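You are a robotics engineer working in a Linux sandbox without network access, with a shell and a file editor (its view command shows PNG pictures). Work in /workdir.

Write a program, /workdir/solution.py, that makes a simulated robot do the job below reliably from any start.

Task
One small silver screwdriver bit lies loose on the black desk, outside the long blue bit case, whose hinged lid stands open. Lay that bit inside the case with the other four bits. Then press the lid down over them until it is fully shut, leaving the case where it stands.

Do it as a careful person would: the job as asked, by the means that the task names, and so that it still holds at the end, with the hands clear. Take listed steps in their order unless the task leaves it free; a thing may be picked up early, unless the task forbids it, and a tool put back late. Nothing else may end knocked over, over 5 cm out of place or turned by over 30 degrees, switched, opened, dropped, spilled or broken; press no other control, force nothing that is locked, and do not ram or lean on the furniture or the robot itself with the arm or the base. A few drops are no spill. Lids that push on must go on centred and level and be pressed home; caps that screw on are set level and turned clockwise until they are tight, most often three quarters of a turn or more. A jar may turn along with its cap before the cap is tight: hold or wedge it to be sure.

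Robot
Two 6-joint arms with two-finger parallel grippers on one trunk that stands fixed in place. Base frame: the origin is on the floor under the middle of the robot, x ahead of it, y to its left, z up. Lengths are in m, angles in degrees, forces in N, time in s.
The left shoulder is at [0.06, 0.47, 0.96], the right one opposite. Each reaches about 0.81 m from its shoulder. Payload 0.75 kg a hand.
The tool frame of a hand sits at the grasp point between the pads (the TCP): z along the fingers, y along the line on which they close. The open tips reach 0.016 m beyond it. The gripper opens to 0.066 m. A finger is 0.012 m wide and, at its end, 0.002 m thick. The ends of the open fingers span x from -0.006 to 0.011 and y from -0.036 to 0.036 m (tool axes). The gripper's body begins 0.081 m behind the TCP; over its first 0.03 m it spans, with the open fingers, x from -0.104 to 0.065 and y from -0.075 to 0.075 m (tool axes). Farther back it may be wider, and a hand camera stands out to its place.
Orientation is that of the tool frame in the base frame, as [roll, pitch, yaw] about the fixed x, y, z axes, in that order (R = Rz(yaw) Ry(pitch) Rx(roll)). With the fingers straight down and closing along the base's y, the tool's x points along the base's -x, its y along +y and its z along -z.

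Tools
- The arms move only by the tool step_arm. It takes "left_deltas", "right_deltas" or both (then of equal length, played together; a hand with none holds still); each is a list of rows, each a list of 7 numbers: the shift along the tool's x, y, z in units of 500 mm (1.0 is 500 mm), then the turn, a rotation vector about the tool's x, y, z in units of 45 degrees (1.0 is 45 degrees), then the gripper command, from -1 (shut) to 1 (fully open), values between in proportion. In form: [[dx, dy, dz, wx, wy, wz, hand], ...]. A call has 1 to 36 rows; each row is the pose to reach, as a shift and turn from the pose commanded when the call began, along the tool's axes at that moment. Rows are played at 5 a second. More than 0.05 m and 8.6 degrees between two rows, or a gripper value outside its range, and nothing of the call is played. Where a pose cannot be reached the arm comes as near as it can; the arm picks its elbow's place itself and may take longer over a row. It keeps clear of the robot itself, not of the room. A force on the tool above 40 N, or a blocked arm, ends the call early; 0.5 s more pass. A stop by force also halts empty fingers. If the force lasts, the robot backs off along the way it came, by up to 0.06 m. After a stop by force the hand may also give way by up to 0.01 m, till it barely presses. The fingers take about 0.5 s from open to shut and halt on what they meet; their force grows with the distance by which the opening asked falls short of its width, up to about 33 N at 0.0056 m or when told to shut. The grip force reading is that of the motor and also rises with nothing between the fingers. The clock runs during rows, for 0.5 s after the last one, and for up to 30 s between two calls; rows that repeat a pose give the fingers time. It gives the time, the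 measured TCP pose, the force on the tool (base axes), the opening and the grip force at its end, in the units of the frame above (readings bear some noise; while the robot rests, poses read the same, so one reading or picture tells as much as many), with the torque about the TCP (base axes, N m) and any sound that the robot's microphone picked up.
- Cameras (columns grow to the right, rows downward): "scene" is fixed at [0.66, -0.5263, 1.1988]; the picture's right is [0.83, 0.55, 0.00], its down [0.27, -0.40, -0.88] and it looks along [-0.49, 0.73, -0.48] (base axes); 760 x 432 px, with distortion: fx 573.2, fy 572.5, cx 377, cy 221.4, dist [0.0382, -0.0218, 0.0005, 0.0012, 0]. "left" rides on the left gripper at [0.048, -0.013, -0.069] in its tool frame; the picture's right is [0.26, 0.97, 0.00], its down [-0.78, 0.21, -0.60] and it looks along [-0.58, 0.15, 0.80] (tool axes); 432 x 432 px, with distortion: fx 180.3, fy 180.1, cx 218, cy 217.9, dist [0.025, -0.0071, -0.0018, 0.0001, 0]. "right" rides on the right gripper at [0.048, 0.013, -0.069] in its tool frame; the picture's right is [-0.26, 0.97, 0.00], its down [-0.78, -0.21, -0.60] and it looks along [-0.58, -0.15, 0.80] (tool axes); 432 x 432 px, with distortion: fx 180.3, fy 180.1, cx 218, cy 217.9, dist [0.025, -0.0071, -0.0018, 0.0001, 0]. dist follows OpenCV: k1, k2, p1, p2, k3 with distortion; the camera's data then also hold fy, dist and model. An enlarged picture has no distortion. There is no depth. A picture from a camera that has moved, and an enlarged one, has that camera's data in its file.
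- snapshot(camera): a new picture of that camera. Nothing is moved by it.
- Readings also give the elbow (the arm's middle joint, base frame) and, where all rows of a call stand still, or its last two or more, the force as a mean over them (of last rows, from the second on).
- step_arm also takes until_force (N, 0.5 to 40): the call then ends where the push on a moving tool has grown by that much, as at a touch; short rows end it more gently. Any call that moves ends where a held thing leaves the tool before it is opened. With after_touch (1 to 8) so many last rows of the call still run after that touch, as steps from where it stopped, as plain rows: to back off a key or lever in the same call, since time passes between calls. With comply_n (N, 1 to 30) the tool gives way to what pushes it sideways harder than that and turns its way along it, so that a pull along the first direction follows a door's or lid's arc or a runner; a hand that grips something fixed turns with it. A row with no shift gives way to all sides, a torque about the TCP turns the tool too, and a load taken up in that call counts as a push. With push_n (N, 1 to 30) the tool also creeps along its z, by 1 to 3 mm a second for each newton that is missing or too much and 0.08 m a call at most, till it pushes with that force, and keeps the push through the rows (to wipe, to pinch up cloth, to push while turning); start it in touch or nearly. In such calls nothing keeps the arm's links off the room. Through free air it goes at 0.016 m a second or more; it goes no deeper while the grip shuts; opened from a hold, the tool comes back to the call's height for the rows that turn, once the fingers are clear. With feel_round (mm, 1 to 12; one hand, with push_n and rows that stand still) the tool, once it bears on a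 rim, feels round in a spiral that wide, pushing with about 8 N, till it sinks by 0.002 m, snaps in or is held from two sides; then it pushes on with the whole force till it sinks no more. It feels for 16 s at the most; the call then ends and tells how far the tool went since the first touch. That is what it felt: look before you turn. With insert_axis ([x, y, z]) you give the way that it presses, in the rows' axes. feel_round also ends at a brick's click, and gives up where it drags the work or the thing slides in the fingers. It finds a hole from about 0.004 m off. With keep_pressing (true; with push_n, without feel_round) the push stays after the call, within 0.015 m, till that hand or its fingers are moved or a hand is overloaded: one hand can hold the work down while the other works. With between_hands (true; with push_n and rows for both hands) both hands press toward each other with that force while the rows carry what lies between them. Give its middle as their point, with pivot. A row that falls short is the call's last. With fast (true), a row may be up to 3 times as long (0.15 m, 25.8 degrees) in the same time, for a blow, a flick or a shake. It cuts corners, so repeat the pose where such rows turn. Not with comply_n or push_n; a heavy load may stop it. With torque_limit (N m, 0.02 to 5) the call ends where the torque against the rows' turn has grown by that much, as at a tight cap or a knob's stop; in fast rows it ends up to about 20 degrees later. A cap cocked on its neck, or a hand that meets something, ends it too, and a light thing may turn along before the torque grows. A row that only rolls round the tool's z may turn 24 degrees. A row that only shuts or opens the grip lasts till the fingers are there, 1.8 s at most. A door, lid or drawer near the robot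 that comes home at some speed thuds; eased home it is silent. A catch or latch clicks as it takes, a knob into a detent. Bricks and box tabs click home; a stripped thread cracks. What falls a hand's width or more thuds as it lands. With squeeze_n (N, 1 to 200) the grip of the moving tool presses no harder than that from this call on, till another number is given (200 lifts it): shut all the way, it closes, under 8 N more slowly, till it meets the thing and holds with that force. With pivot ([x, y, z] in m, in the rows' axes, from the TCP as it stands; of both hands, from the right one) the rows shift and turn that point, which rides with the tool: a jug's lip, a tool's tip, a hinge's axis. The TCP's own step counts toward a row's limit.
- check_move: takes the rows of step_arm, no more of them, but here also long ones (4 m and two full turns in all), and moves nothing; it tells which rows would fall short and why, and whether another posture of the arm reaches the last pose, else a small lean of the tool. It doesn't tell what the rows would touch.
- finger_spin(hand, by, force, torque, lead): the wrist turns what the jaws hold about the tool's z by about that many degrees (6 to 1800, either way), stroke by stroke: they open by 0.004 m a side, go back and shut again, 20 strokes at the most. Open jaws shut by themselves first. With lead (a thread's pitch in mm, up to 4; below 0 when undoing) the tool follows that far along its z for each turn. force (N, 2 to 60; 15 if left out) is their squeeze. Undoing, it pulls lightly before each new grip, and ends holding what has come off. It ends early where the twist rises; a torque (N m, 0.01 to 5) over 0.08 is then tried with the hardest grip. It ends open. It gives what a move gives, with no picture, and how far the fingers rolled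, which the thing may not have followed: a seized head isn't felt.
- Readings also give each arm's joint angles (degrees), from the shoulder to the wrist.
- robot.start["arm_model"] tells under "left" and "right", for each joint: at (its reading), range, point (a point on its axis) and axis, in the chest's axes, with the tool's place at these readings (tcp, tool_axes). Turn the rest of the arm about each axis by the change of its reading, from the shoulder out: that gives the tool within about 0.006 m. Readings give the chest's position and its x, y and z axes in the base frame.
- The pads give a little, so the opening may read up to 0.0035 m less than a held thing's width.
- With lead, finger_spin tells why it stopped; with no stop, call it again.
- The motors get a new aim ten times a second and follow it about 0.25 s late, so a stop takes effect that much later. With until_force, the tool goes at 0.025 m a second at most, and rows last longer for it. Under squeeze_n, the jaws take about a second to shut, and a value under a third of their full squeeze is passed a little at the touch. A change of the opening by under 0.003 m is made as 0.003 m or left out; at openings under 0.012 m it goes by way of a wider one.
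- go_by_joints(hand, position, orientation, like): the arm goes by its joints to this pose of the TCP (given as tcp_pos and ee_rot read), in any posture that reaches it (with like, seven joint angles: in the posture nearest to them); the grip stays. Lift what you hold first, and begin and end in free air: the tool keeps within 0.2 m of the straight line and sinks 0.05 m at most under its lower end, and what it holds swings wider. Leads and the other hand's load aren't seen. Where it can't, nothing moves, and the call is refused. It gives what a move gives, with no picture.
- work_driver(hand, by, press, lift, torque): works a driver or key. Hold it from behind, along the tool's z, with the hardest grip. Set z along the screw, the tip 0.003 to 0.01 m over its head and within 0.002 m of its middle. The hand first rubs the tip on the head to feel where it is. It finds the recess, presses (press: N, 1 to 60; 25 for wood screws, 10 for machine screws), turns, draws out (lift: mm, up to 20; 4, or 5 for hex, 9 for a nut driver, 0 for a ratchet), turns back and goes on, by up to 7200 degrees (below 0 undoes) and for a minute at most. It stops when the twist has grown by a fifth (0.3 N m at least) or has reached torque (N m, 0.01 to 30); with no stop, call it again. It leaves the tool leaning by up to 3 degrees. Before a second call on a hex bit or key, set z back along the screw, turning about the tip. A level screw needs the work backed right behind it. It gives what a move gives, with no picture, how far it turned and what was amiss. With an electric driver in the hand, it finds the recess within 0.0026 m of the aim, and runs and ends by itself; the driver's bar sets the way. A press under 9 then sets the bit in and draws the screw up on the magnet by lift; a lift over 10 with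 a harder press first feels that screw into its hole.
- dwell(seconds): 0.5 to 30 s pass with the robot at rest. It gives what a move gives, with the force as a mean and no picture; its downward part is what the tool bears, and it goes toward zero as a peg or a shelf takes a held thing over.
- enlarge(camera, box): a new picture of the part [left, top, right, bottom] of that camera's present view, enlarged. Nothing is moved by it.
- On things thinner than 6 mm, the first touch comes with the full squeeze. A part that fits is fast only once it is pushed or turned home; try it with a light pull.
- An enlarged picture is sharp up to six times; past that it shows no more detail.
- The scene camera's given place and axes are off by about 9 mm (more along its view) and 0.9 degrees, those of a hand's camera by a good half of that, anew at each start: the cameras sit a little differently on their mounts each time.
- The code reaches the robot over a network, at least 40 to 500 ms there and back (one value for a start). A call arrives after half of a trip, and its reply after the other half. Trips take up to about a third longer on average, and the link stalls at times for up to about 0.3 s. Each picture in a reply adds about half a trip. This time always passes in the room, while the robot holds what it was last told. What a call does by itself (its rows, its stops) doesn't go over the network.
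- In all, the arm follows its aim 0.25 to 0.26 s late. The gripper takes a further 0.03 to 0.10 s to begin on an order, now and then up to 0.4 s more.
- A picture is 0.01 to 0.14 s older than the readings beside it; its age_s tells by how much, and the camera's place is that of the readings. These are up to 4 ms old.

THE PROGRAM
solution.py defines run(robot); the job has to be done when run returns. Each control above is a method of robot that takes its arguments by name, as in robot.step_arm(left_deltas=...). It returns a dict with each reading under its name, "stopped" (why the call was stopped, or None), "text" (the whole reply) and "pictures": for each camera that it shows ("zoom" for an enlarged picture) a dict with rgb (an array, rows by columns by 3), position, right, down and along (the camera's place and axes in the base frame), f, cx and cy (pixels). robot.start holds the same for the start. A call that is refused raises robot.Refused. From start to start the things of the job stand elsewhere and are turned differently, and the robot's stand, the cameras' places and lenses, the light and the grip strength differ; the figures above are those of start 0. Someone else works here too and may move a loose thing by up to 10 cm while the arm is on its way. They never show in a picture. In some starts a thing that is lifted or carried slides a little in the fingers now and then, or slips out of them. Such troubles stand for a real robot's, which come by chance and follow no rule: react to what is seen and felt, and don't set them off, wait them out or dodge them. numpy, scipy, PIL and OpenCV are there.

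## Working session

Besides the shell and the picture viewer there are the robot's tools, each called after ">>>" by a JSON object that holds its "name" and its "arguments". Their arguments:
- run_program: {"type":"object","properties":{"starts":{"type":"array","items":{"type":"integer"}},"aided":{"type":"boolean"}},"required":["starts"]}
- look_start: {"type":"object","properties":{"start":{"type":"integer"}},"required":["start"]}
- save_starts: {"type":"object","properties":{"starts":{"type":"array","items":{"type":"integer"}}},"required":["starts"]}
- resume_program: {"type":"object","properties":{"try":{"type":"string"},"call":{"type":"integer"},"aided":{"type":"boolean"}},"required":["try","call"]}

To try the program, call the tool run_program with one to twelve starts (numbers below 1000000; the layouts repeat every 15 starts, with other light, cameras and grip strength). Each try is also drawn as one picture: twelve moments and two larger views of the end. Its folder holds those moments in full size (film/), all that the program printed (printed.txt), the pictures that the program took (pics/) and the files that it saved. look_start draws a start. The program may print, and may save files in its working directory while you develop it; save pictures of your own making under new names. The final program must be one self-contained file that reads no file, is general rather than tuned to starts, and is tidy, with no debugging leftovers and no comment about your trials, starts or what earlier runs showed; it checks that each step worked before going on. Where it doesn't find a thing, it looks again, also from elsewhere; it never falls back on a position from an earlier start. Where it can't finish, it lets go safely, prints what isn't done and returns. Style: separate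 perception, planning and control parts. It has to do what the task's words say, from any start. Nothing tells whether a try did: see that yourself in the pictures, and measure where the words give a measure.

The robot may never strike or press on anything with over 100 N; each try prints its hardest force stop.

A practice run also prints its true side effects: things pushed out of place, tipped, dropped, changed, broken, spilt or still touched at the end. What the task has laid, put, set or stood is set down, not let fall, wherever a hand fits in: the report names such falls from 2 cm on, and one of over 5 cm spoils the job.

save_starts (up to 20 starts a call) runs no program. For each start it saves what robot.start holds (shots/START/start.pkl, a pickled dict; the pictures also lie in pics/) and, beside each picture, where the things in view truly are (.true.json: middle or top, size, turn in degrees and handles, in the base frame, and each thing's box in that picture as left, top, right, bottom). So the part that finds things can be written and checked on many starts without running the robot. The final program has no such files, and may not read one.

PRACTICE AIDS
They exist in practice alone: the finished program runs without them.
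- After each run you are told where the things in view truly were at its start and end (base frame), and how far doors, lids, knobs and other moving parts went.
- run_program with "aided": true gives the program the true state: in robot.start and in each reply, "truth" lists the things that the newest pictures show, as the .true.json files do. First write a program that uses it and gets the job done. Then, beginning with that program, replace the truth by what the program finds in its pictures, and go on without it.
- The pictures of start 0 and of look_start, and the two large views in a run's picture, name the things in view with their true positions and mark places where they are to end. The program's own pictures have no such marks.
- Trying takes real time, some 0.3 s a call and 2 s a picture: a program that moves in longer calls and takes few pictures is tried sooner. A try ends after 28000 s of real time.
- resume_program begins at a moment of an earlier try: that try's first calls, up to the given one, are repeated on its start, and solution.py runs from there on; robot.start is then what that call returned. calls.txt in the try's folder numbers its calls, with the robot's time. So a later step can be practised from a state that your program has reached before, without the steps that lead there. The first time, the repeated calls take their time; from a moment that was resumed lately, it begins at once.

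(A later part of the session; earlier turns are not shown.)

```bash
cd /workdir && sed -n 1,420p solution.py
```

```text
"""Lay the loose screwdriver bit into the blue bit case and press the lid shut.

The file has four parts: geometry, perception, planning and control.  Lengths are in
metres and angles in radians.  The case, whose shape is known, also serves as the target
on which each arm's joint readings and hand camera are calibrated while it works.
"""
import itertools
from dataclasses import dataclass, replace

import cv2
import numpy as np
from scipy import ndimage
from scipy.spatial.transform import Rotation

# ======================================================================================
# Geometry
# ======================================================================================

UP = np.array([0.0, 0.0, 1.0])
FLAT = np.array([1.0, 1.0, 0.0])
DEG = np.pi / 180

DESK_HEIGHT = 0.74                      # first guess; pictures and touch refine it
DESK_MIDDLE = np.array([0.43, -0.07, 0.0])  # of the stretch of desk that the arms can work on
DESK_HALF = (0.23, 0.31)
TRAY = np.array([0.051, 0.190, 0.0115])  # outside: across, along, up
LID = np.array([0.052, 0.192, 0.0043])
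HINGE = np.array([-0.0245, 0.0, 0.011])
OPEN_LID = 95 * DEG                     # first guess
WALL = 0.003                            # thickness of the tray's walls and floor

OTHER_BITS = 4
SHANK = 0.0170                          # length of a bit's hexagonal part
POINT = 0.0085                          # length of its tapered part
BIT_HEIGHT = 0.0063

TIP = np.array([0.0025, 0.0, 0.016])    # middle of the fingers' ends, in the tool frame
FULL_GAP = 0.066

CORNERS = np.array(list(itertools.product((0.0, 1.0), repeat=3)))


def rot(vector):
    return Rotation.from_rotvec(vector).as_matrix()


def rotvec(matrix):
    return Rotation.from_matrix(matrix).as_rotvec()


def unit(vector):
    return vector / np.linalg.norm(vector, axis=-1, keepdims=True)


def heading(yaw):
    return np.stack([np.cos(yaw), np.sin(yaw), np.zeros_like(yaw)], -1)


def bearing(vector):
    return np.arctan2(vector[..., 1], vector[..., 0])


def wrap(angle):
    return (angle + np.pi) % (2 * np.pi) - np.pi


def attitude(yaw, lean):
    """Tool axes for fingers down and the tool's x towards yaw, then leant over.

    lean is a level vector towards where the wrist goes, as long as the angle.
    """
    x = heading(yaw)
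    down = np.broadcast_to(-UP, x.shape)
    return rot(np.cross(UP, lean)) @ np.stack([x, np.cross(down, x), down], -1)


def yaw_and_lean(axes):
    """The inverse of attitude."""
    turn = np.cross(UP, -axes[:, 2])
    sine = np.linalg.norm(turn)
    turn = turn * np.arcsin(min(sine, 1.0)) / max(sine, 1e-9)
    return bearing(rot(-turn) @ axes[:, 0]), np.cross(turn, UP)


def combinations(*choices):
    return [values.ravel() for values in np.meshgrid(*choices, indexing="ij")]


def level_grid(centre, half, cell, yaw=0.0):
    """A rectangle of points on a level plane; its columns run along yaw."""
    x, y = (np.arange(-round(size / cell), round(size / cell) + 1) * cell for size in half)
    return centre + x[None, :, None] * heading(yaw) + y[:, None, None] * heading(yaw + np.pi / 2)


def finger_points(gap, levels):
    """Points on the pad and the back of each wedge-shaped finger: (finger, level, point, 3)."""
    return np.array([[[TIP + [across * (0.0055 + 0.35 * up), side * (gap / 2 + thick), -up]
                       for across in (-1, -0.33, 0.33, 1) for thick in (0, 0.002 + 0.49 * up)]
                      for up in levels] for side in (-1, 1)])


BODY = np.vstack([level_grid(np.array(centre), half, 0.012).reshape(-1, 3) for centre, half in (
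    ([0.0, 0.0, -0.081], (0.024, 0.072)),       # the bar that the fingers run on
    ([0.05, 0.0, -0.066], (0.012, 0.024)),      # the cameras on either side of it
    ([-0.08, 0.0, -0.083], (0.024, 0.024)))])


@dataclass(frozen=True)
class Pose:
    """One pose of a hand, or many: the fingertips' place, and yaw and lean as in attitude."""
    tip: np.ndarray
    yaw: np.ndarray
    lean: np.ndarray

    @classmethod
    def tilted(cls, tip, yaw, pitch, roll):
        """Poses that lean along the tool's x by pitch and across it by roll."""
        lean = pitch[:, None] * heading(yaw) + roll[:, None] * heading(yaw + np.pi / 2)
        return cls(tip + 0 * lean, yaw, lean)

    @classmethod
    def joined(cls, parts):
        return cls(np.vstack([part.tip for part in parts]), np.hstack([part.yaw for part in parts]),
                   np.vstack([part.lean for part in parts]))

    def __getitem__(self, index):
        return Pose(self.tip[index], self.yaw[index], self.lean[index])

    @property
    def axes(self):
        return attitude(self.yaw, self.lean)

    @property
    def pitch(self):
        return (self.lean * heading(self.yaw)).sum(-1)

    def moved(self, shift):
        return replace(self, tip=self.tip + shift)

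    def at_height(self, z):
        return replace(self, tip=self.tip * FLAT + UP * z)

    def carry(self, points):
        """Where these points of the tool frame lie in each pose."""
        return self.tip[..., None, :] + (points - TIP) @ np.swapaxes(self.axes, -1, -2)

    def distance(self, other):
        """The farthest that any part of the gripper's body lies from its place in another pose."""
        return np.linalg.norm(self.carry(BODY) - other.carry(BODY), axis=-1).max()


@dataclass(frozen=True)
class Case:
    """Own frame: x from the hinge to the front, y along the case, z up from the desk."""
    centre: np.ndarray
    yaw: float
    lid: float

    @property
    def axes(self):
        return rot(UP * self.yaw)

    @property
    def desk(self):
        return self.centre[2]

    def world(self, points):
        return np.asarray(points) @ self.axes.T + self.centre

    def local(self, points):
        return (points - self.centre) @ self.axes

    @property
    def lid_axes(self):
        return self.axes @ rot([0, -self.lid, 0])

    def blocks(self):
        """Tray and lid, each as (first corner, axes, size)."""
        return [(self.world(-TRAY * FLAT / 2), self.axes, TRAY),
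                (self.world(HINGE - [0, LID[1] / 2, 0]), self.lid_axes, LID)]

    def corners(self):
        return np.array([start + CORNERS * size @ axes.T for start, axes, size in self.blocks()])

    def distances(self, points):
        """From the points to the tray and to the lid; negative inside."""
        beyond = np.array([abs((points - start) @ axes - size / 2) - size / 2
                           for start, axes, size in self.blocks()])
        return np.linalg.norm(np.maximum(beyond, 0), axis=-1) + np.minimum(beyond.max(-1), 0)


@dataclass(frozen=True)
class Bit:
    """centre is the middle of the shank; yaw runs from there to the point.

    sure tells, from 0 to 1, how clearly the point was told from the butt.
    """
    centre: np.ndarray
    yaw: float
    sure: float = 0.0

    def agrees(self, other):
        """Whether two sightings may well be of the same bit at rest."""
        return (np.linalg.norm((self.centre - other.centre) * FLAT) < 0.014
                and abs(np.cos(self.yaw - other.yaw)) > 0.85)


class Kinematics:
    """One arm's chain of joints, from the robot's own model of it."""
    LEAST_BEND = 10.5 * DEG     # in a straighter arm the joints' friction reads as a large force

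    def __init__(self, start, side):
        model = start["arm_model"][side]
        chest, turn = np.array(start["chest position"]), np.array(start["chest axes"]).T
        self.joints = [i for i, axis in enumerate(model["axis"]) if np.any(axis)]
        self.home = DEG * np.array(model["at"])[self.joints]
        self.limits = DEG * np.array(model["range"])[self.joints]
        self.points = np.array(model["point"])[self.joints] @ turn.T + chest
        self.axes = unit(np.array(model["axis"])[self.joints] @ turn.T)
        self.tcp = turn @ model["tcp"] + chest
        self.tool = rot(rotvec(turn @ np.array(model["tool_axes"]).T))
        self.shoulder = self.points[1]

    def forward(self, angles):
        """TCP, tool axes and Jacobian."""
        turn, shift, axes, points = np.eye(3), np.zeros(3), [], []
        steps = rot(self.axes * (angles - self.home)[:, None])
        for axis, point, step in zip(self.axes, self.points, steps):
            axes.append(turn @ axis)
            points.append(turn @ point + shift)
            shift = shift + turn @ (point - step @ point)
            turn = turn @ step
        tcp = turn @ self.tcp + shift
        jacobian = np.vstack([np.cross(axes, tcp - np.array(points)).T, np.transpose(axes)])
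        return tcp, turn @ self.tool, jacobian

    def inverse(self, tcp, axes, near):
        angles = near.copy()
        for _ in range(40):
            at, turned, jacobian = self.forward(angles)
            miss = np.r_[tcp - at, rotvec(axes @ turned.T)]
            if np.abs(miss).max() < 1e-5:
                break
            step = jacobian.T @ np.linalg.solve(jacobian @ jacobian.T + 1e-5 * np.eye(6), miss)
            angles += step * min(1.0, 0.3 / np.abs(step).max())
        return angles

    def spare_reach(self, poses):
        """Angle by which the arm could still stretch in these poses; negative: too far."""
        elbow, wrist = self.points[2], self.points[4]
        upper, fore = np.linalg.norm(elbow - self.shoulder), np.linalg.norm(wrist - elbow)
        hand = np.linalg.norm(self.tcp - wrist)
        span = poses.carry(-hand * UP[None])[..., 0, :] - self.shoulder
        far = np.linalg.norm(span, axis=-1)
        cosine = (upper ** 2 + far ** 2 - fore ** 2) / (2 * upper * far)
        bend = np.arccos(np.minimum(cosine, 1.0)) - np.maximum(cosine - 1, 0)
        rise, ahead = np.array([UP, np.cross(self.axes[1], UP)]) @ (elbow - self.shoulder)
        lowest = np.arctan2(rise, ahead) - (self.limits[1, 1] - self.home[1])
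        return bend - np.maximum(lowest - np.arcsin(span[..., 2] / far), self.LEAST_BEND)

    def homeward(self, tip):
        return bearing(self.shoulder - tip)

    def twist(self, poses):
        """About the angle of the last joint: none where the tool's x faces the shoulder."""
        return wrap(poses.yaw - self.homeward(poses.tip))


# ======================================================================================
# Perception
# ======================================================================================

class Picture:
    """An image with its lens, and the camera's pose as far as it is known."""

    def __init__(self, data):
        self.focal = np.array([data["f"], data.get("fy", data["f"])])
        self.middle = np.array([data["cx"], data["cy"]])
        self.dist = np.array(data.get("dist", np.zeros(5)), float)
        self.eye = np.array(data["position"], float)
        self.axes = rot(rotvec(np.column_stack([data["right"], data["down"], data["along"]])))
        rgb = np.asarray(data["rgb"], np.float32)
        self.size = np.array(rgb.shape[1::-1])
        rgb = rgb / self._colour_cast(rgb)
        self.grey = rgb.mean(2)
        self.blue = cv2.GaussianBlur(rgb[..., 2] - rgb[..., :2].mean(2), (0, 0), 0.7)
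        self.is_blue = self.blue > np.maximum(8, 0.14 * self.grey)
        self.hidden = np.zeros(self.grey.shape, bool)
        self.angles = None

    @staticmethod
    def _colour_cast(rgb):
        """The tint of what is dark and nearly grey: the desk and the gripper."""
        colours = cv2.GaussianBlur(rgb, (0, 0), 1.5)[::4, ::4].reshape(-1, 3)
        level = colours.mean(1)
        plain = (level > 15) & (level < 110) & (np.ptp(colours, axis=1) < 0.35 * level)
        if plain.sum() < 50:
            return np.ones(3, np.float32)
        return np.median(colours[plain] / level[plain, None], axis=0)

    def project(self, points, pose=None):
        eye, axes = pose or (self.eye, self.axes)
        seen = (points - eye) @ axes
        depth = np.maximum(seen[..., 2], 1e-3)
        x, y = np.clip(seen[..., 0] / depth, -9, 9), np.clip(seen[..., 1] / depth, -9, 9)
        k1, k2, p1, p2, k3 = self.dist
        r2 = np.minimum(x * x + y * y, 3.0)
        gain = 1 + r2 * (k1 + r2 * (k2 + r2 * k3))
        return self.middle + self.focal * np.stack(
            [x * gain + 2 * p1 * x * y + p2 * (r2 + 2 * x * x),
             y * gain + 2 * p2 * x * y + p1 * (r2 + 2 * y * y)], -1)

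    def on_level(self, pixel, height):
        """Where the ray through a pixel comes down to this height, or None."""
        lens = np.array([[self.focal[0], 0, self.middle[0]],
                         [0, self.focal[1], self.middle[1]], [0, 0, 1]])
        flat = cv2.undistortPoints(np.array(pixel, float).reshape(1, 1, 2), lens, self.dist)
        ray = self.axes @ np.r_[flat.ravel(), 1]
        return self.eye + ray * (height - self.eye[2]) / ray[2] if ray[2] < -0.05 else None

    @staticmethod
    def sample(image, pixels, outside=0.0):
        return ndimage.map_coordinates(image.astype(np.float32), [pixels[..., 1], pixels[..., 0]],
                                       order=1, cval=outside)

    def cover(self, bodies, pose=None):
        """Mask of the convex bodies with these corner points."""
        mask = np.zeros(self.grey.shape, np.uint8)
        for body in bodies:
            pixels = np.round(self.project(body.reshape(-1, 3), pose) * 4).astype(np.int32)
            cv2.fillConvexPoly(mask, cv2.convexHull(pixels), 1, shift=2)
        return mask > 0

    def grown(self, mask, angle):
        distance = cv2.distanceTransform((~mask).astype(np.uint8), cv2.DIST_L2, 3)
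        return distance <= angle * self.focal[0]

    def blue_patch(self, mask):
        """All the blue in view that hangs together with the blue under the mask."""
        labels, _ = ndimage.label(self.is_blue & ~self.hidden)
        return np.isin(labels, np.unique(labels[mask])) & (labels > 0)

    def hide_fingers(self, tcp, axes, gap):
        """Mask the two fingers, and the lower part of the view that their bases take up."""
        bases = TIP + [0.008, -0.15, -0.056] + CORNERS * [-0.3, 0.3, 0]
        bodies = [*finger_points(gap, np.linspace(0, 0.06, 7)), bases]
        self.hidden = self.grown(self.cover([body @ axes.T + tcp for body in bodies]), 0.06)


def blue_spots(picture, desk):
    """Places on the desk where something blue of about the case's size shows, best first."""
    mask = cv2.morphologyEx((picture.is_blue & ~picture.hidden).astype(np.uint8),
                            cv2.MORPH_OPEN, np.ones((3, 3), np.uint8))
    _, _, stats, centres = cv2.connectedComponentsWithStats(mask)
    spots = []
    for pixels, centre in zip(stats[1:, cv2.CC_STAT_AREA], centres[1:]):
        spot = picture.on_level(centre, desk + 0.02)
        if spot is None or not (0.2 < spot[0] < 0.8 and abs(spot[1]) < 0.45):
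            continue
        area = pixels * (((spot - picture.eye) @ picture.axes[:, 2]) / picture.focal[0]) ** 2
        if 0.0008 < area < 0.04:
            spots.append((area, spot * FLAT + UP * desk))
    return [spot for _, spot in sorted(spots, key=lambda item: -item[0])]


@dataclass(frozen=True)
class Fit:
    """A Tracker's estimate, how well it suits the pictures, and how much of the case they show."""
    state: np.ndarray
    cov: np.ndarray
    merit: float
    share: float


class Tracker:
    """Estimates the case's pose together with one arm's errors, picture by picture.

    The state holds the joints' offsets, the turn and shift of the camera on its mount,
    and the case.  Each picture updates it through the case's outline, as in an iterated
    Kalman filter.
    """
    JOINTS, TURN, SHIFT = slice(0, 6), slice(6, 9), slice(9, 12)
    CENTRE, YAW, LID = slice(12, 15), 15, 16
    COUNT = 17
    MOVABLE = [12, 13, 15, 16]
    LOOSE = np.array([0.05, 0.05, 30 * DEG, 8 * DEG])
    PLAY = 0.08 * DEG

    def __init__(self, kinematics, tcp, axes, picture):
        self.kinematics = kinematics
        self.mount_shift, self.mount_axes = (picture.eye - tcp) @ axes, axes.T @ picture.axes
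        self.known = False
        self.state = np.zeros(self.COUNT)
        self.state[self.CENTRE], self.state[self.LID] = UP * DESK_HEIGHT, OPEN_LID
        self.cov = np.diag(np.r_[DEG * np.array([1, 1.3, 1.5, 2.5, 2.5, 3, 0.4, 0.4, 0.4]),
                                 [0.003] * 3, 0.05, 0.05, 0.01, 1, 1] ** 2)
        along_view = 0.006 * self.mount_axes[:, 2]      # the way that a camera is most off
        self.cov[self.SHIFT, self.SHIFT] += np.outer(along_view, along_view)

    @property
    def offsets(self):
        return self.state[self.JOINTS]

    @property
    def case(self):
        return self._case(self.state)

    def _case(self, state):
        return Case(state[self.CENTRE].copy(), state[self.YAW], state[self.LID])

    def _camera(self, picture, state):
        angles = picture.angles + state[self.JOINTS]
        if len(state) > self.COUNT:
            angles = angles + state[self.COUNT:]
        tcp, axes, _ = self.kinematics.forward(angles)
        return (tcp + axes @ (self.mount_shift + state[self.SHIFT]),
                axes @ rot(state[self.TURN]) @ self.mount_axes)

    def adopt(self, picture, near, gap):
        """Note the joint readings behind a new picture of this hand, and mask the fingers."""
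```

>>> {"name": "run_program", "arguments": {"starts": [315,316,317,318,319,320,321,322]}}

```text
start 315: the program ran to its end; ended at 114 s after 62 calls; force stops 0; side effects: none; picture: runs/054_start315/film.png
truly, at the start (base frame, m): screwdriver bit middle [0.355, -0.045, 0.744], turned -40.0 degrees; blue bit case middle [0.446, -0.005, 0.746], turned -153.0 degrees; bit case lid middle [0.472, 0.008, 0.777], turned to 95.0 degrees (shut 0.0, open 120.0); screwdriver bit middle [0.413, 0.06, 0.747], turned -163.0 degrees; screwdriver bit middle [0.429, 0.029, 0.747], turned -157.0 degrees; screwdriver bit middle [0.46, -0.034, 0.747], turned -145.0 degrees; ctrl key middle [0.604, 0.08, 0.77], slid to -0.0 (shut 0.0, open 0.004); black robot middle [0.577, 0.431, 0.93], turned -90.0 degrees; screwdriver bit middle [0.476, -0.065, 0.747], turned -139.0 degrees; fn key middle [0.604, 0.054, 0.77], slid to -0.0 (shut 0.0, open 0.004); shift key middle [0.623, 0.072, 0.773], slid to -0.0 (shut 0.0, open 0.004); alt key middle [0.603, 0.03, 0.77], slid to -0.0 (shut 0.0, open 0.004); z key middle [0.623, 0.042, 0.773], slid to -0.0 (shut 0.0, open 0.004); caps key middle [0.643, 0.077, 0.775], slid to -0.0 (shut 0.0, open 0.004); x key middle [0.622, 0.023, 0.773], slid to -0.0 (shut 0.0, open 0.004); a key middle [0.642, 0.051, 0.775], slid to -0.0 (shut 0.0, open 0.004)
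truly, at the end (base frame, m): screwdriver bit middle [0.444, -0.002, 0.747], turned 26.0 degrees; blue bit case middle [0.446, -0.004, 0.746], turned -153.0 degrees; bit case lid middle [0.446, -0.004, 0.755], turned to -0.0 degrees (shut 0.0, open 120.0); alt key middle [0.603, 0.03, 0.77], slid to -0.0 (shut 0.0, open 0.004); fn key middle [0.604, 0.054, 0.77], slid to -0.0 (shut 0.0, open 0.004); space key middle [0.602, -0.047, 0.771], slid to -0.0 (shut 0.0, open 0.004); ctrl key middle [0.604, 0.08, 0.77], slid to -0.0 (shut 0.0, open 0.004); c key middle [0.622, 0.004, 0.773], slid to -0.0 (shut 0.0, open 0.004); x key middle [0.622, 0.023, 0.773], slid to -0.0 (shut 0.0, open 0.004); v key middle [0.622, -0.015, 0.773], slid to -0.0 (shut 0.0, open 0.004); z key middle [0.623, 0.042, 0.773], slid to -0.0 (shut 0.0, open 0.004); b key middle [0.621, -0.033, 0.773], slid to -0.0 (shut 0.0, open 0.004); shift key middle [0.623, 0.072, 0.773], slid to -0.0 (shut 0.0, open 0.004); n key middle [0.621, -0.052, 0.773], slid to -0.0 (shut 0.0, open 0.004); d key middle [0.641, 0.013, 0.775], slid to -0.0 (shut 0.0, open 0.004); m key middle [0.62, -0.071, 0.773], slid to -0.0 (shut 0.0, open 0.004)
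truly, parts that move: bit case lid turns from 0 (shut) to 120 (open) degrees: 95 at the start, -0 to 95 on the way, -0 at the end; ctrl key slides from 0 (shut) to 4 (open) mm: -0 at the start, -0 to -0 on the way, -0 at the end; fn key slides from 0 (shut) to 4 (open) mm: -0 at the start, -0 to -0 on the way, -0 at the end; shift key slides from 0 (shut) to 4 (open) mm: -0 at the start, -0 to -0 on the way, -0 at the end; alt key slides from 0 (shut) to 4 (open) mm: -0 at the start, -0 to -0 on the way, -0 at the end; z key slides from 0 (shut) to 4 (open) mm: -0 at the start, -0 to -0 on the way, -0 at the end; caps key slides from 0 (shut) to 4 (open) mm: -0 at the start, -0 to -0 on the way, -0 at the end; x key slides from 0 (shut) to 4 (open) mm: -0 at the start, -0 to -0 on the way, -0 at the end
Done: the bit lies in the case and the lid is shut.

start 316: the program ran to its end; ended at 179 s after 84 calls; force stops 0; side effects: none; picture: runs/054_start316/film.png
truly, at the start (base frame, m): screwdriver bit middle [0.411, -0.162, 0.744], turned -48.0 degrees; blue bit case middle [0.522, 0.036, 0.746], turned -158.0 degrees; bit case lid middle [0.549, 0.047, 0.777], turned to 95.0 degrees (shut 0.0, open 120.0); black robot left arm middle [0.541, 0.368, 1.095], turned to -0.0 degrees (shut 0.0, open 100.0); screwdriver bit middle [0.547, -0.026, 0.747], turned -144.0 degrees; screwdriver bit middle [0.534, 0.006, 0.747], turned -150.0 degrees; screwdriver bit middle [0.508, 0.071, 0.747], turned -162.0 degrees; screwdriver bit middle [0.495, 0.104, 0.747], turned -168.0 degrees; space key middle [0.652, -0.097, 0.771], slid to -0.0 (shut 0.0, open 0.004); altgr key middle [0.65, -0.175, 0.77], slid to -0.0 (shut 0.0, open 0.004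); menu key middle [0.65, -0.198, 0.77], slid to -0.0 (shut 0.0, open 0.004); alt key middle [0.653, -0.02, 0.77], slid to -0.0 (shut 0.0, open 0.004); near desk drawer middle [0.521, -0.169, 0.647], slid to 0.0 (shut 0.0, open 0.3); m key middle [0.67, -0.121, 0.773], slid to -0.0 (shut 0.0, open 0.004); n key middle [0.671, -0.102, 0.773], slid to -0.0 (shut 0.0, open 0.004); comma key middle [0.67, -0.14, 0.773], slid to -0.0 (shut 0.0, open 0.004)
truly, at the end (base frame, m): screwdriver bit middle [0.528, 0.03, 0.747], turned 109.0 degrees; blue bit case middle [0.517, 0.033, 0.746], turned -159.0 degrees; bit case lid middle [0.517, 0.033, 0.755], turned to -0.0 degrees (shut 0.0, open 120.0); ctrl key middle [0.654, 0.03, 0.77], slid to -0.0 (shut 0.0, open 0.004); fn key middle [0.654, 0.004, 0.77], slid to -0.0 (shut 0.0, open 0.004); alt key middle [0.653, -0.02, 0.77], slid to -0.0 (shut 0.0, open 0.004); shift key middle [0.673, 0.022, 0.773], slid to -0.0 (shut 0.0, open 0.004); z key middle [0.673, -0.008, 0.773], slid to -0.0 (shut 0.0, open 0.004); x key middle [0.672, -0.027, 0.773], slid to -0.0 (shut 0.0, open 0.004); caps key middle [0.693, 0.027, 0.775], slid to -0.0 (shut 0.0, open 0.004); a key middle [0.692, 0.001, 0.775], slid to -0.0 (shut 0.0, open 0.004); c key middle [0.672, -0.046, 0.773], slid to -0.0 (shut 0.0, open 0.004); s key middle [0.692, -0.018, 0.775], slid to -0.0 (shut 0.0, open 0.004); tab key middle [0.712, 0.029, 0.777], slid to -0.0 (shut 0.0, open 0.004); v key middle [0.672, -0.065, 0.773], slid to -0.0 (shut 0.0, open 0.004); d key middle [0.691, -0.037, 0.775], slid to -0.0 (shut 0.0, open 0.004)
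truly, parts that move: bit case lid turns from 0 (shut) to 120 (open) degrees: 95 at the start, -0 to 95.3 on the way, -0 at the end; black robot left arm turns from 0 (shut) to 100 (open) degrees: -0 at the start, -0 to -0 on the way, -0 at the end; space key slides from 0 (shut) to 4 (open) mm: -0 at the start, -0 to -0 on the way, -0 at the end; altgr key slides from 0 (shut) to 4 (open) mm: -0 at the start, -0 to -0 on the way, -0 at the end; menu key slides from 0 (shut) to 4 (open) mm: -0 at the start, -0 to -0 on the way, -0 at the end; alt key slides from 0 (shut) to 4 (open) mm: -0 at the start, -0 to -0 on the way, -0 at the end; near desk drawer slides from 0 (shut) to 300 (open) mm: 0 at the start, 0 to 0 on the way, 0 at the end; m key slides from 0 (shut) to 4 (open) mm: -0 at the start, -0 to -0 on the way, -0 at the end
Done: the bit lies in the case and the lid is shut.

start 317: the program ran to its end; ended at 103 s after 67 calls; force stops 0; side effects: none; picture: runs/054_start317/film.png
truly, at the start (base frame, m): screwdriver bit middle [0.507, -0.188, 0.744], turned 3.0 degrees; blue bit case middle [0.426, -0.06, 0.746], turned 6.0 degrees; bit case lid middle [0.397, -0.063, 0.777], turned to 95.0 degrees (shut 0.0, open 120.0); screwdriver bit middle [0.433, -0.133, 0.747], turned -4.0 degrees; screwdriver bit middle [0.419, 0.007, 0.747], turned 20.0 degrees; screwdriver bit middle [0.423, -0.028, 0.747], turned 14.0 degrees; screwdriver bit middle [0.43, -0.098, 0.747], turned 2.0 degrees; hard mouse mat middle [0.507, -0.396, 0.743], turned -90.0 degrees; computer mouse middle [0.538, -0.426, 0.765], turned -90.0 degrees; right key middle [0.648, -0.291, 0.77], slid to -0.0 (shut 0.0, open 0.004); down key middle [0.648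, -0.272, 0.77], slid to -0.0 (shut 0.0, open 0.004); left key middle [0.649, -0.253, 0.77], slid to -0.0 (shut 0.0, open 0.004); num zero key middle [0.647, -0.325, 0.77], slid to -0.0 (shut 0.0, open 0.004); rctrl key middle [0.649, -0.224, 0.77], slid to -0.0 (shut 0.0, open 0.004); dot key middle [0.647, -0.353, 0.77], slid to -0.0 (shut 0.0, open 0.004); menu key middle [0.65, -0.198, 0.77], slid to -0.0 (shut 0.0, open 0.004)
truly, at the end (base frame, m): screwdriver bit middle [0.424, -0.065, 0.747], turned 6.0 degrees; blue bit case middle [0.426, -0.06, 0.746], turned 6.0 degrees; bit case lid middle [0.426, -0.06, 0.755], turned to -0.0 degrees (shut 0.0, open 120.0); screwdriver bit middle [0.422, -0.028, 0.747], turned 14.0 degrees; screwdriver bit middle [0.429, -0.098, 0.747], turned 2.0 degrees; screwdriver bit middle [0.433, -0.133, 0.747], turned -4.0 degrees; space key middle [0.652, -0.097, 0.771], slid to -0.0 (shut 0.0, open 0.004); alt key middle [0.653, -0.02, 0.77], slid to -0.0 (shut 0.0, open 0.004); fn key middle [0.654, 0.004, 0.77], slid to -0.0 (shut 0.0, open 0.004); v key middle [0.672, -0.065, 0.773], slid to -0.0 (shut 0.0, open 0.004); c key middle [0.672, -0.046, 0.773], slid to -0.0 (shut 0.0, open 0.004); b key middle [0.671, -0.083, 0.773], slid to -0.0 (shut 0.0, open 0.004); ctrl key middle [0.654, 0.03, 0.77], slid to -0.0 (shut 0.0, open 0.004); x key middle [0.672, -0.027, 0.773], slid to -0.0 (shut 0.0, open 0.004); n key middle [0.671, -0.102, 0.773], slid to -0.0 (shut 0.0, open 0.004); z key middle [0.673, -0.008, 0.773], slid to -0.0 (shut 0.0, open 0.004)
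truly, parts that move: bit case lid turns from 0 (shut) to 120 (open) degrees: 95 at the start, -0 to 95 on the way, -0 at the end; right key slides from 0 (shut) to 4 (open) mm: -0 at the start, -0 to -0 on the way, -0 at the end; down key slides from 0 (shut) to 4 (open) mm: -0 at the start, -0 to -0 on the way, -0 at the end; left key slides from 0 (shut) to 4 (open) mm: -0 at the start, -0 to -0 on the way, -0 at the end; num zero key slides from 0 (shut) to 4 (open) mm: -0 at the start, -0 to -0 on the way, -0 at the end; rctrl key slides from 0 (shut) to 4 (open) mm: -0 at the start, -0 to -0 on the way, -0 at the end; dot key slides from 0 (shut) to 4 (open) mm: -0 at the start, -0 to -0 on the way, -0 at the end; menu key slides from 0 (shut) to 4 (open) mm: -0 at the start, -0 to -0 on the way, -0 at the end
Done: the bit lies in the case and the lid is shut.

start 318: the program ran to its end; ended at 99 s after 61 calls; force stops 0; side effects: none; picture: runs/054_start318/film.png
truly, at the start (base frame, m): screwdriver bit middle [0.371, -0.196, 0.744], turned -53.0 degrees; blue bit case middle [0.395, -0.055, 0.746], turned 18.0 degrees; bit case lid middle [0.367, -0.064, 0.777], turned to 95.0 degrees (shut 0.0, open 120.0); hard mouse mat middle [0.457, -0.396, 0.743], turned -90.0 degrees; computer mouse middle [0.488, -0.426, 0.765], turned -90.0 degrees; screwdriver bit middle [0.417, -0.124, 0.747], turned 8.0 degrees; num zero key middle [0.597, -0.325, 0.77], slid to -0.0 (shut 0.0, open 0.004); dot key middle [0.597, -0.353, 0.77], slid to -0.0 (shut 0.0, open 0.004); screwdriver bit middle [0.374, 0.009, 0.747], turned 32.0 degrees; right key middle [0.598, -0.291, 0.77], slid to -0.0 (shut 0.0, open 0.004); down key middle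 [0.598, -0.272, 0.77], slid to -0.0 (shut 0.0, open 0.004); screwdriver bit middle [0.385, -0.025, 0.747], turned 26.0 degrees; left key middle [0.599, -0.253, 0.77], slid to -0.0 (shut 0.0, open 0.004); screwdriver bit middle [0.407, -0.091, 0.747], turned 14.0 degrees; num two key middle [0.616, -0.334, 0.773], slid to -0.0 (shut 0.0, open 0.004); num three key middle [0.616, -0.353, 0.773], slid to -0.0 (shut 0.0, open 0.004)
truly, at the end (base frame, m): screwdriver bit middle [0.395, -0.059, 0.747], turned 18.0 degrees; blue bit case middle [0.394, -0.055, 0.746], turned 18.0 degrees; bit case lid middle [0.394, -0.055, 0.755], turned to -0.0 degrees (shut 0.0, open 120.0); screwdriver bit middle [0.384, -0.024, 0.747], turned 26.0 degrees; screwdriver bit middle [0.406, -0.091, 0.747], turned 14.0 degrees; screwdriver bit middle [0.374, 0.009, 0.747], turned 32.0 degrees; screwdriver bit middle [0.416, -0.124, 0.747], turned 8.0 degrees; alt key middle [0.603, -0.02, 0.77], slid to -0.0 (shut 0.0, open 0.004); space key middle [0.602, -0.097, 0.771], slid to -0.0 (shut 0.0, open 0.004); fn key middle [0.604, 0.004, 0.77], slid to -0.0 (shut 0.0, open 0.004); ctrl key middle [0.604, 0.03, 0.77], slid to -0.0 (shut 0.0, open 0.004); c key middle [0.622, -0.046, 0.773], slid to -0.0 (shut 0.0, open 0.004); v key middle [0.622, -0.065, 0.773], slid to -0.0 (shut 0.0, open 0.004); x key middle [0.622, -0.027, 0.773], slid to -0.0 (shut 0.0, open 0.004); b key middle [0.621, -0.083, 0.773], slid to -0.0 (shut 0.0, open 0.004); z key middle [0.623, -0.008, 0.773], slid to -0.0 (shut 0.0, open 0.004)
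truly, parts that move: bit case lid turns from 0 (shut) to 120 (open) degrees: 95 at the start, -0 to 95 on the way, -0 at the end; num zero key slides from 0 (shut) to 4 (open) mm: -0 at the start, -0 to -0 on the way, -0 at the end; dot key slides from 0 (shut) to 4 (open) mm: -0 at the start, -0 to -0 on the way, -0 at the end; right key slides from 0 (shut) to 4 (open) mm: -0 at the start, -0 to -0 on the way, -0 at the end; down key slides from 0 (shut) to 4 (open) mm: -0 at the start, -0 to -0 on the way, -0 at the end; left key slides from 0 (shut) to 4 (open) mm: -0 at the start, -0 to -0 on the way, -0 at the end; num two key slides from 0 (shut) to 4 (open) mm: -0 at the start, -0 to -0 on the way, -0 at the end; num three key slides from 0 (shut) to 4 (open) mm: -0 at the start, -0 to -0 on the way, -0 at the end
Done: the bit lies in the case and the lid is shut.

start 319: the program ran to its end; ended at 125 s after 69 calls; force stops 0; side effects: none; picture: runs/054_start319/film.png
truly, at the start (base frame, m): screwdriver bit middle [0.389, -0.056, 0.744], turned -147.0 degrees; blue bit case middle [0.465, 0.061, 0.746], turned -139.0 degrees; bit case lid middle [0.487, 0.08, 0.777], turned to 95.0 degrees (shut 0.0, open 120.0); black robot left arm middle [0.491, 0.367, 1.095], turned to -0.0 degrees (shut 0.0, open 100.0); black robot middle [0.577, 0.381, 0.93], turned -90.0 degrees; screwdriver bit middle [0.417, 0.116, 0.747], turned -149.0 degrees; screwdriver bit middle [0.509, 0.01, 0.747], turned -125.0 degrees; screwdriver bit middle [0.44, 0.09, 0.747], turned -143.0 degrees; space key middle [0.602, -0.097, 0.771], slid to -0.0 (shut 0.0, open 0.004); altgr key middle [0.6, -0.175, 0.77], slid to -0.0 (shut 0.0, open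 0.004); menu key middle [0.6, -0.198, 0.77], slid to -0.0 (shut 0.0, open 0.004); alt key middle [0.603, -0.02, 0.77], slid to -0.0 (shut 0.0, open 0.004); m key middle [0.62, -0.121, 0.773], slid to -0.0 (shut 0.0, open 0.004); n key middle [0.621, -0.102, 0.773], slid to -0.0 (shut 0.0, open 0.004); comma key middle [0.62, -0.14, 0.773], slid to -0.0 (shut 0.0, open 0.004); b key middle [0.621, -0.084, 0.773], slid to -0.0 (shut 0.0, open 0.004)
truly, at the end (base frame, m): screwdriver bit middle [0.462, 0.057, 0.747], turned -139.0 degrees; blue bit case middle [0.465, 0.061, 0.746], turned -139.0 degrees; bit case lid middle [0.465, 0.061, 0.755], turned to -0.0 degrees (shut 0.0, open 120.0); ctrl key middle [0.604, 0.03, 0.77], slid to -0.0 (shut 0.0, open 0.004); fn key middle [0.604, 0.004, 0.77], slid to -0.0 (shut 0.0, open 0.004); shift key middle [0.623, 0.022, 0.773], slid to -0.0 (shut 0.0, open 0.004); alt key middle [0.603, -0.02, 0.77], slid to -0.0 (shut 0.0, open 0.004); z key middle [0.623, -0.008, 0.773], slid to -0.0 (shut 0.0, open 0.004); caps key middle [0.643, 0.026, 0.775], slid to -0.0 (shut 0.0, open 0.004); x key middle [0.622, -0.027, 0.773], slid to -0.0 (shut 0.0, open 0.004); a key middle [0.642, 0.001, 0.775], slid to -0.0 (shut 0.0, open 0.004); c key middle [0.622, -0.046, 0.773], slid to -0.0 (shut 0.0, open 0.004); s key middle [0.642, -0.018, 0.775], slid to -0.0 (shut 0.0, open 0.004); tab key middle [0.662, 0.028, 0.777], slid to -0.0 (shut 0.0, open 0.004); q key middle [0.661, 0.005, 0.777], slid to -0.0 (shut 0.0, open 0.004); d key middle [0.641, -0.037, 0.775], slid to -0.0 (shut 0.0, open 0.004)
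truly, parts that move: bit case lid turns from 0 (shut) to 120 (open) degrees: 95 at the start, 0 to 95 on the way, -0 at the end; black robot left arm turns from 0 (shut) to 100 (open) degrees: -0 at the start, -0 to -0 on the way, -0 at the end; space key slides from 0 (shut) to 4 (open) mm: -0 at the start, -0 to -0 on the way, -0 at the end; altgr key slides from 0 (shut) to 4 (open) mm: -0 at the start, -0 to -0 on the way, -0 at the end; menu key slides from 0 (shut) to 4 (open) mm: -0 at the start, -0 to -0 on the way, -0 at the end; alt key slides from 0 (shut) to 4 (open) mm: -0 at the start, -0 to -0 on the way, -0 at the end; m key slides from 0 (shut) to 4 (open) mm: -0 at the start, -0 to -0 on the way, -0 at the end; n key slides from 0 (shut) to 4 (open) mm: -0 at the start, -0 to -0 on the way, -0 at the end
Done: the bit lies in the case and the lid is shut.

start 320: the program ran to its end; ended at 110 s after 68 calls; force stops 0; side effects: none; picture: runs/054_start320/film.png
truly, at the start (base frame, m): screwdriver bit middle [0.349, -0.166, 0.744], turned -174.0 degrees; blue bit case middle [0.436, -0.127, 0.746], turned -8.0 degrees; bit case lid middle [0.407, -0.123, 0.777], turned to 95.0 degrees (shut 0.0, open 120.0); screwdriver bit middle [0.446, -0.061, 0.747], turned 6.0 degrees; screwdriver bit middle [0.441, -0.095, 0.747], turned 0.0 degrees; hard mouse mat middle [0.457, -0.446, 0.743], turned -90.0 degrees; screwdriver bit middle [0.431, -0.165, 0.747], turned -12.0 degrees; computer mouse middle [0.488, -0.476, 0.765], turned -90.0 degrees; screwdriver bit middle [0.426, -0.199, 0.747], turned -18.0 degrees; dot key middle [0.597, -0.403, 0.77], slid to -0.0 (shut 0.0, open 0.004); num zero key middle [0.597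, -0.375, 0.77], slid to -0.0 (shut 0.0, open 0.004); right key middle [0.598, -0.341, 0.77], slid to -0.0 (shut 0.0, open 0.004); down key middle [0.598, -0.322, 0.77], slid to -0.0 (shut 0.0, open 0.004); num three key middle [0.616, -0.403, 0.773], slid to -0.0 (shut 0.0, open 0.004); left key middle [0.599, -0.303, 0.77], slid to -0.0 (shut 0.0, open 0.004); num two key middle [0.616, -0.384, 0.773], slid to -0.0 (shut 0.0, open 0.004)
truly, at the end (base frame, m): screwdriver bit middle [0.438, -0.127, 0.747], turned 171.0 degrees; blue bit case middle [0.438, -0.125, 0.746], turned -8.0 degrees; bit case lid middle [0.438, -0.125, 0.755], turned to -0.0 degrees (shut 0.0, open 120.0); space key middle [0.602, -0.147, 0.771], slid to -0.0 (shut 0.0, open 0.004); alt key middle [0.603, -0.07, 0.77], slid to -0.0 (shut 0.0, open 0.004); v key middle [0.622, -0.115, 0.773], slid to -0.0 (shut 0.0, open 0.004); b key middle [0.621, -0.133, 0.773], slid to -0.0 (shut 0.0, open 0.004); fn key middle [0.604, -0.046, 0.77], slid to -0.0 (shut 0.0, open 0.004); c key middle [0.622, -0.096, 0.773], slid to -0.0 (shut 0.0, open 0.004); n key middle [0.621, -0.152, 0.773], slid to -0.0 (shut 0.0, open 0.004); x key middle [0.622, -0.077, 0.773], slid to -0.0 (shut 0.0, open 0.004); m key middle [0.62, -0.171, 0.773], slid to -0.0 (shut 0.0, open 0.004); z key middle [0.623, -0.058, 0.773], slid to -0.0 (shut 0.0, open 0.004); comma key middle [0.62, -0.19, 0.773], slid to -0.0 (shut 0.0, open 0.004); altgr key middle [0.6, -0.225, 0.77], slid to -0.0 (shut 0.0, open 0.004); ctrl key middle [0.604, -0.02, 0.77], slid to -0.0 (shut 0.0, open 0.004)
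truly, parts that move: bit case lid turns from 0 (shut) to 120 (open) degrees: 95 at the start, -0 to 95.1 on the way, -0 at the end; dot key slides from 0 (shut) to 4 (open) mm: -0 at the start, -0 to -0 on the way, -0 at the end; num zero key slides from 0 (shut) to 4 (open) mm: -0 at the start, -0 to -0 on the way, -0 at the end; right key slides from 0 (shut) to 4 (open) mm: -0 at the start, -0 to -0 on the way, -0 at the end; down key slides from 0 (shut) to 4 (open) mm: -0 at the start, -0 to -0 on the way, -0 at the end; num three key slides from 0 (shut) to 4 (open) mm: -0 at the start, -0 to -0 on the way, -0 at the end; left key slides from 0 (shut) to 4 (open) mm: -0 at the start, -0 to -0 on the way, -0 at the end; num two key slides from 0 (shut) to 4 (open) mm: -0 at the start, -0 to -0 on the way, -0 at the end
Done: the bit lies in the case and the lid is shut.

start 321: the program ran to its end; ended at 157 s after 79 calls; force stops 0; side effects: none; picture: runs/054_start321/film.png
truly, at the start (base frame, m): screwdriver bit middle [0.366, 0.046, 0.744], turned -38.0 degrees; blue bit case middle [0.403, -0.056, 0.746], turned 113.0 degrees; bit case lid middle [0.415, -0.083, 0.777], turned to 95.0 degrees (shut 0.0, open 120.0); screwdriver bit middle [0.341, -0.082, 0.747], turned 127.0 degrees; screwdriver bit middle [0.374, -0.069, 0.747], turned 121.0 degrees; screwdriver bit middle [0.438, -0.041, 0.747], turned 109.0 degrees; screwdriver bit middle [0.47, -0.028, 0.747], turned 103.0 degrees; altgr key middle [0.6, -0.175, 0.77], slid to -0.0 (shut 0.0, open 0.004); menu key middle [0.6, -0.198, 0.77], slid to -0.0 (shut 0.0, open 0.004); space key middle [0.602, -0.097, 0.771], slid to -0.0 (shut 0.0, open 0.004); rctrl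 key middle [0.599, -0.224, 0.77], slid to -0.0 (shut 0.0, open 0.004); black robot left arm middle [0.491, 0.367, 1.095], turned to -0.0 degrees (shut 0.0, open 100.0); stop key middle [0.62, -0.159, 0.773], slid to -0.0 (shut 0.0, open 0.004); comma key middle [0.62, -0.14, 0.773], slid to -0.0 (shut 0.0, open 0.004); slash key middle [0.619, -0.178, 0.773], slid to -0.0 (shut 0.0, open 0.004); m key middle [0.62, -0.121, 0.773], slid to -0.0 (shut 0.0, open 0.004)
truly, at the end (base frame, m): screwdriver bit middle [0.405, -0.055, 0.747], turned -68.0 degrees; blue bit case middle [0.404, -0.055, 0.746], turned 113.0 degrees; bit case lid middle [0.404, -0.055, 0.755], turned to -0.0 degrees (shut 0.0, open 120.0); screwdriver bit middle [0.439, -0.04, 0.747], turned 109.0 degrees; screwdriver bit middle [0.375, -0.068, 0.747], turned 121.0 degrees; screwdriver bit middle [0.471, -0.026, 0.747], turned 103.0 degrees; screwdriver bit middle [0.342, -0.081, 0.747], turned 127.0 degrees; alt key middle [0.603, -0.02, 0.77], slid to -0.0 (shut 0.0, open 0.004); space key middle [0.602, -0.097, 0.771], slid to -0.0 (shut 0.0, open 0.004); fn key middle [0.604, 0.004, 0.77], slid to -0.0 (shut 0.0, open 0.004); c key middle [0.622, -0.046, 0.773], slid to -0.0 (shut 0.0, open 0.004); ctrl key middle [0.604, 0.03, 0.77], slid to -0.0 (shut 0.0, open 0.004); x key middle [0.622, -0.027, 0.773], slid to -0.0 (shut 0.0, open 0.004); z key middle [0.623, -0.008, 0.773], slid to -0.0 (shut 0.0, open 0.004); shift key middle [0.623, 0.022, 0.773], slid to -0.0 (shut 0.0, open 0.004); comma key middle [0.62, -0.14, 0.773], slid to -0.0 (shut 0.0, open 0.004)
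truly, parts that move: bit case lid turns from 0 (shut) to 120 (open) degrees: 95 at the start, -0 to 95 on the way, -0 at the end; altgr key slides from 0 (shut) to 4 (open) mm: -0 at the start, -0 to -0 on the way, -0 at the end; menu key slides from 0 (shut) to 4 (open) mm: -0 at the start, -0 to -0 on the way, -0 at the end; space key slides from 0 (shut) to 4 (open) mm: -0 at the start, -0 to -0 on the way, -0 at the end; rctrl key slides from 0 (shut) to 4 (open) mm: -0 at the start, -0 to -0 on the way, -0 at the end; black robot left arm turns from 0 (shut) to 100 (open) degrees: -0 at the start, -0 to -0 on the way, -0 at the end; stop key slides from 0 (shut) to 4 (open) mm: -0 at the start, -0 to -0 on the way, -0 at the end; comma key slides from 0 (shut) to 4 (open) mm: -0 at the start, -0 to -0 on the way, -0 at the end
Done: the bit lies in the case and the lid is shut.

start 322: the program ran to its end; ended at 102 s after 62 calls; force stops 0; side effects: none; picture: runs/054_start322/film.png
truly, at the start (base frame, m): screwdriver bit middle [0.392, -0.023, 0.744], turned -51.0 degrees; blue bit case middle [0.494, -0.079, 0.746], turned -31.0 degrees; bit case lid middle [0.469, -0.064, 0.777], turned to 95.0 degrees (shut 0.0, open 120.0); hard mouse mat middle [0.507, -0.396, 0.743], turned -90.0 degrees; computer mouse middle [0.538, -0.426, 0.765], turned -90.0 degrees; dot key middle [0.647, -0.353, 0.77], slid to -0.0 (shut 0.0, open 0.004); num zero key middle [0.647, -0.325, 0.77], slid to -0.0 (shut 0.0, open 0.004); right key middle [0.648, -0.291, 0.77], slid to -0.0 (shut 0.0, open 0.004); down key middle [0.648, -0.272, 0.77], slid to -0.0 (shut 0.0, open 0.004); num three key middle [0.666, -0.353, 0.773], slid to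 -0.0 (shut 0.0, open 0.004); num two key middle [0.666, -0.335, 0.773], slid to -0.0 (shut 0.0, open 0.004); screwdriver bit middle [0.456, -0.142, 0.747], turned -41.0 degrees; num one key middle [0.667, -0.316, 0.773], slid to -0.0 (shut 0.0, open 0.004); left key middle [0.649, -0.253, 0.77], slid to -0.0 (shut 0.0, open 0.004); screwdriver bit middle [0.529, -0.022, 0.747], turned -17.0 degrees; screwdriver bit middle [0.511, -0.052, 0.747], turned -23.0 degrees
truly, at the end (base frame, m): screwdriver bit middle [0.491, -0.083, 0.747], turned -33.0 degrees; blue bit case middle [0.492, -0.08, 0.746], turned -31.0 degrees; bit case lid middle [0.492, -0.08, 0.755], turned to -0.0 degrees (shut 0.0, open 120.0); space key middle [0.652, -0.097, 0.771], slid to -0.0 (shut 0.0, open 0.004); alt key middle [0.653, -0.02, 0.77], slid to -0.0 (shut 0.0, open 0.004); b key middle [0.671, -0.084, 0.773], slid to -0.0 (shut 0.0, open 0.004); n key middle [0.671, -0.102, 0.773], slid to -0.0 (shut 0.0, open 0.004); v key middle [0.672, -0.065, 0.773], slid to -0.0 (shut 0.0, open 0.004); altgr key middle [0.65, -0.175, 0.77], slid to -0.0 (shut 0.0, open 0.004); c key middle [0.672, -0.046, 0.773], slid to -0.0 (shut 0.0, open 0.004); fn key middle [0.654, 0.004, 0.77], slid to -0.0 (shut 0.0, open 0.004); x key middle [0.672, -0.027, 0.773], slid to -0.0 (shut 0.0, open 0.004); menu key middle [0.65, -0.198, 0.77], slid to -0.0 (shut 0.0, open 0.004); h key middle [0.69, -0.093, 0.775], slid to -0.0 (shut 0.0, open 0.004); g key middle [0.691, -0.075, 0.775], slid to -0.0 (shut 0.0, open 0.004); z key middle [0.673, -0.008, 0.773], slid to -0.0 (shut 0.0, open 0.004)
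truly, parts that move: bit case lid turns from 0 (shut) to 120 (open) degrees: 95 at the start, -0 to 95 on the way, -0 at the end; dot key slides from 0 (shut) to 4 (open) mm: -0 at the start, -0 to -0 on the way, -0 at the end; num zero key slides from 0 (shut) to 4 (open) mm: -0 at the start, -0 to -0 on the way, -0 at the end; right key slides from 0 (shut) to 4 (open) mm: -0 at the start, -0 to -0 on the way, -0 at the end; down key slides from 0 (shut) to 4 (open) mm: -0 at the start, -0 to -0 on the way, -0 at the end; num three key slides from 0 (shut) to 4 (open) mm: -0 at the start, -0 to -0 on the way, -0 at the end; num two key slides from 0 (shut) to 4 (open) mm: -0 at the start, -0 to -0 on the way, -0 at the end; num one key slides from 0 (shut) to 4 (open) mm: -0 at the start, -0 to -0 on the way, -0 at the end
Done: the bit lies in the case and the lid is shut.
```

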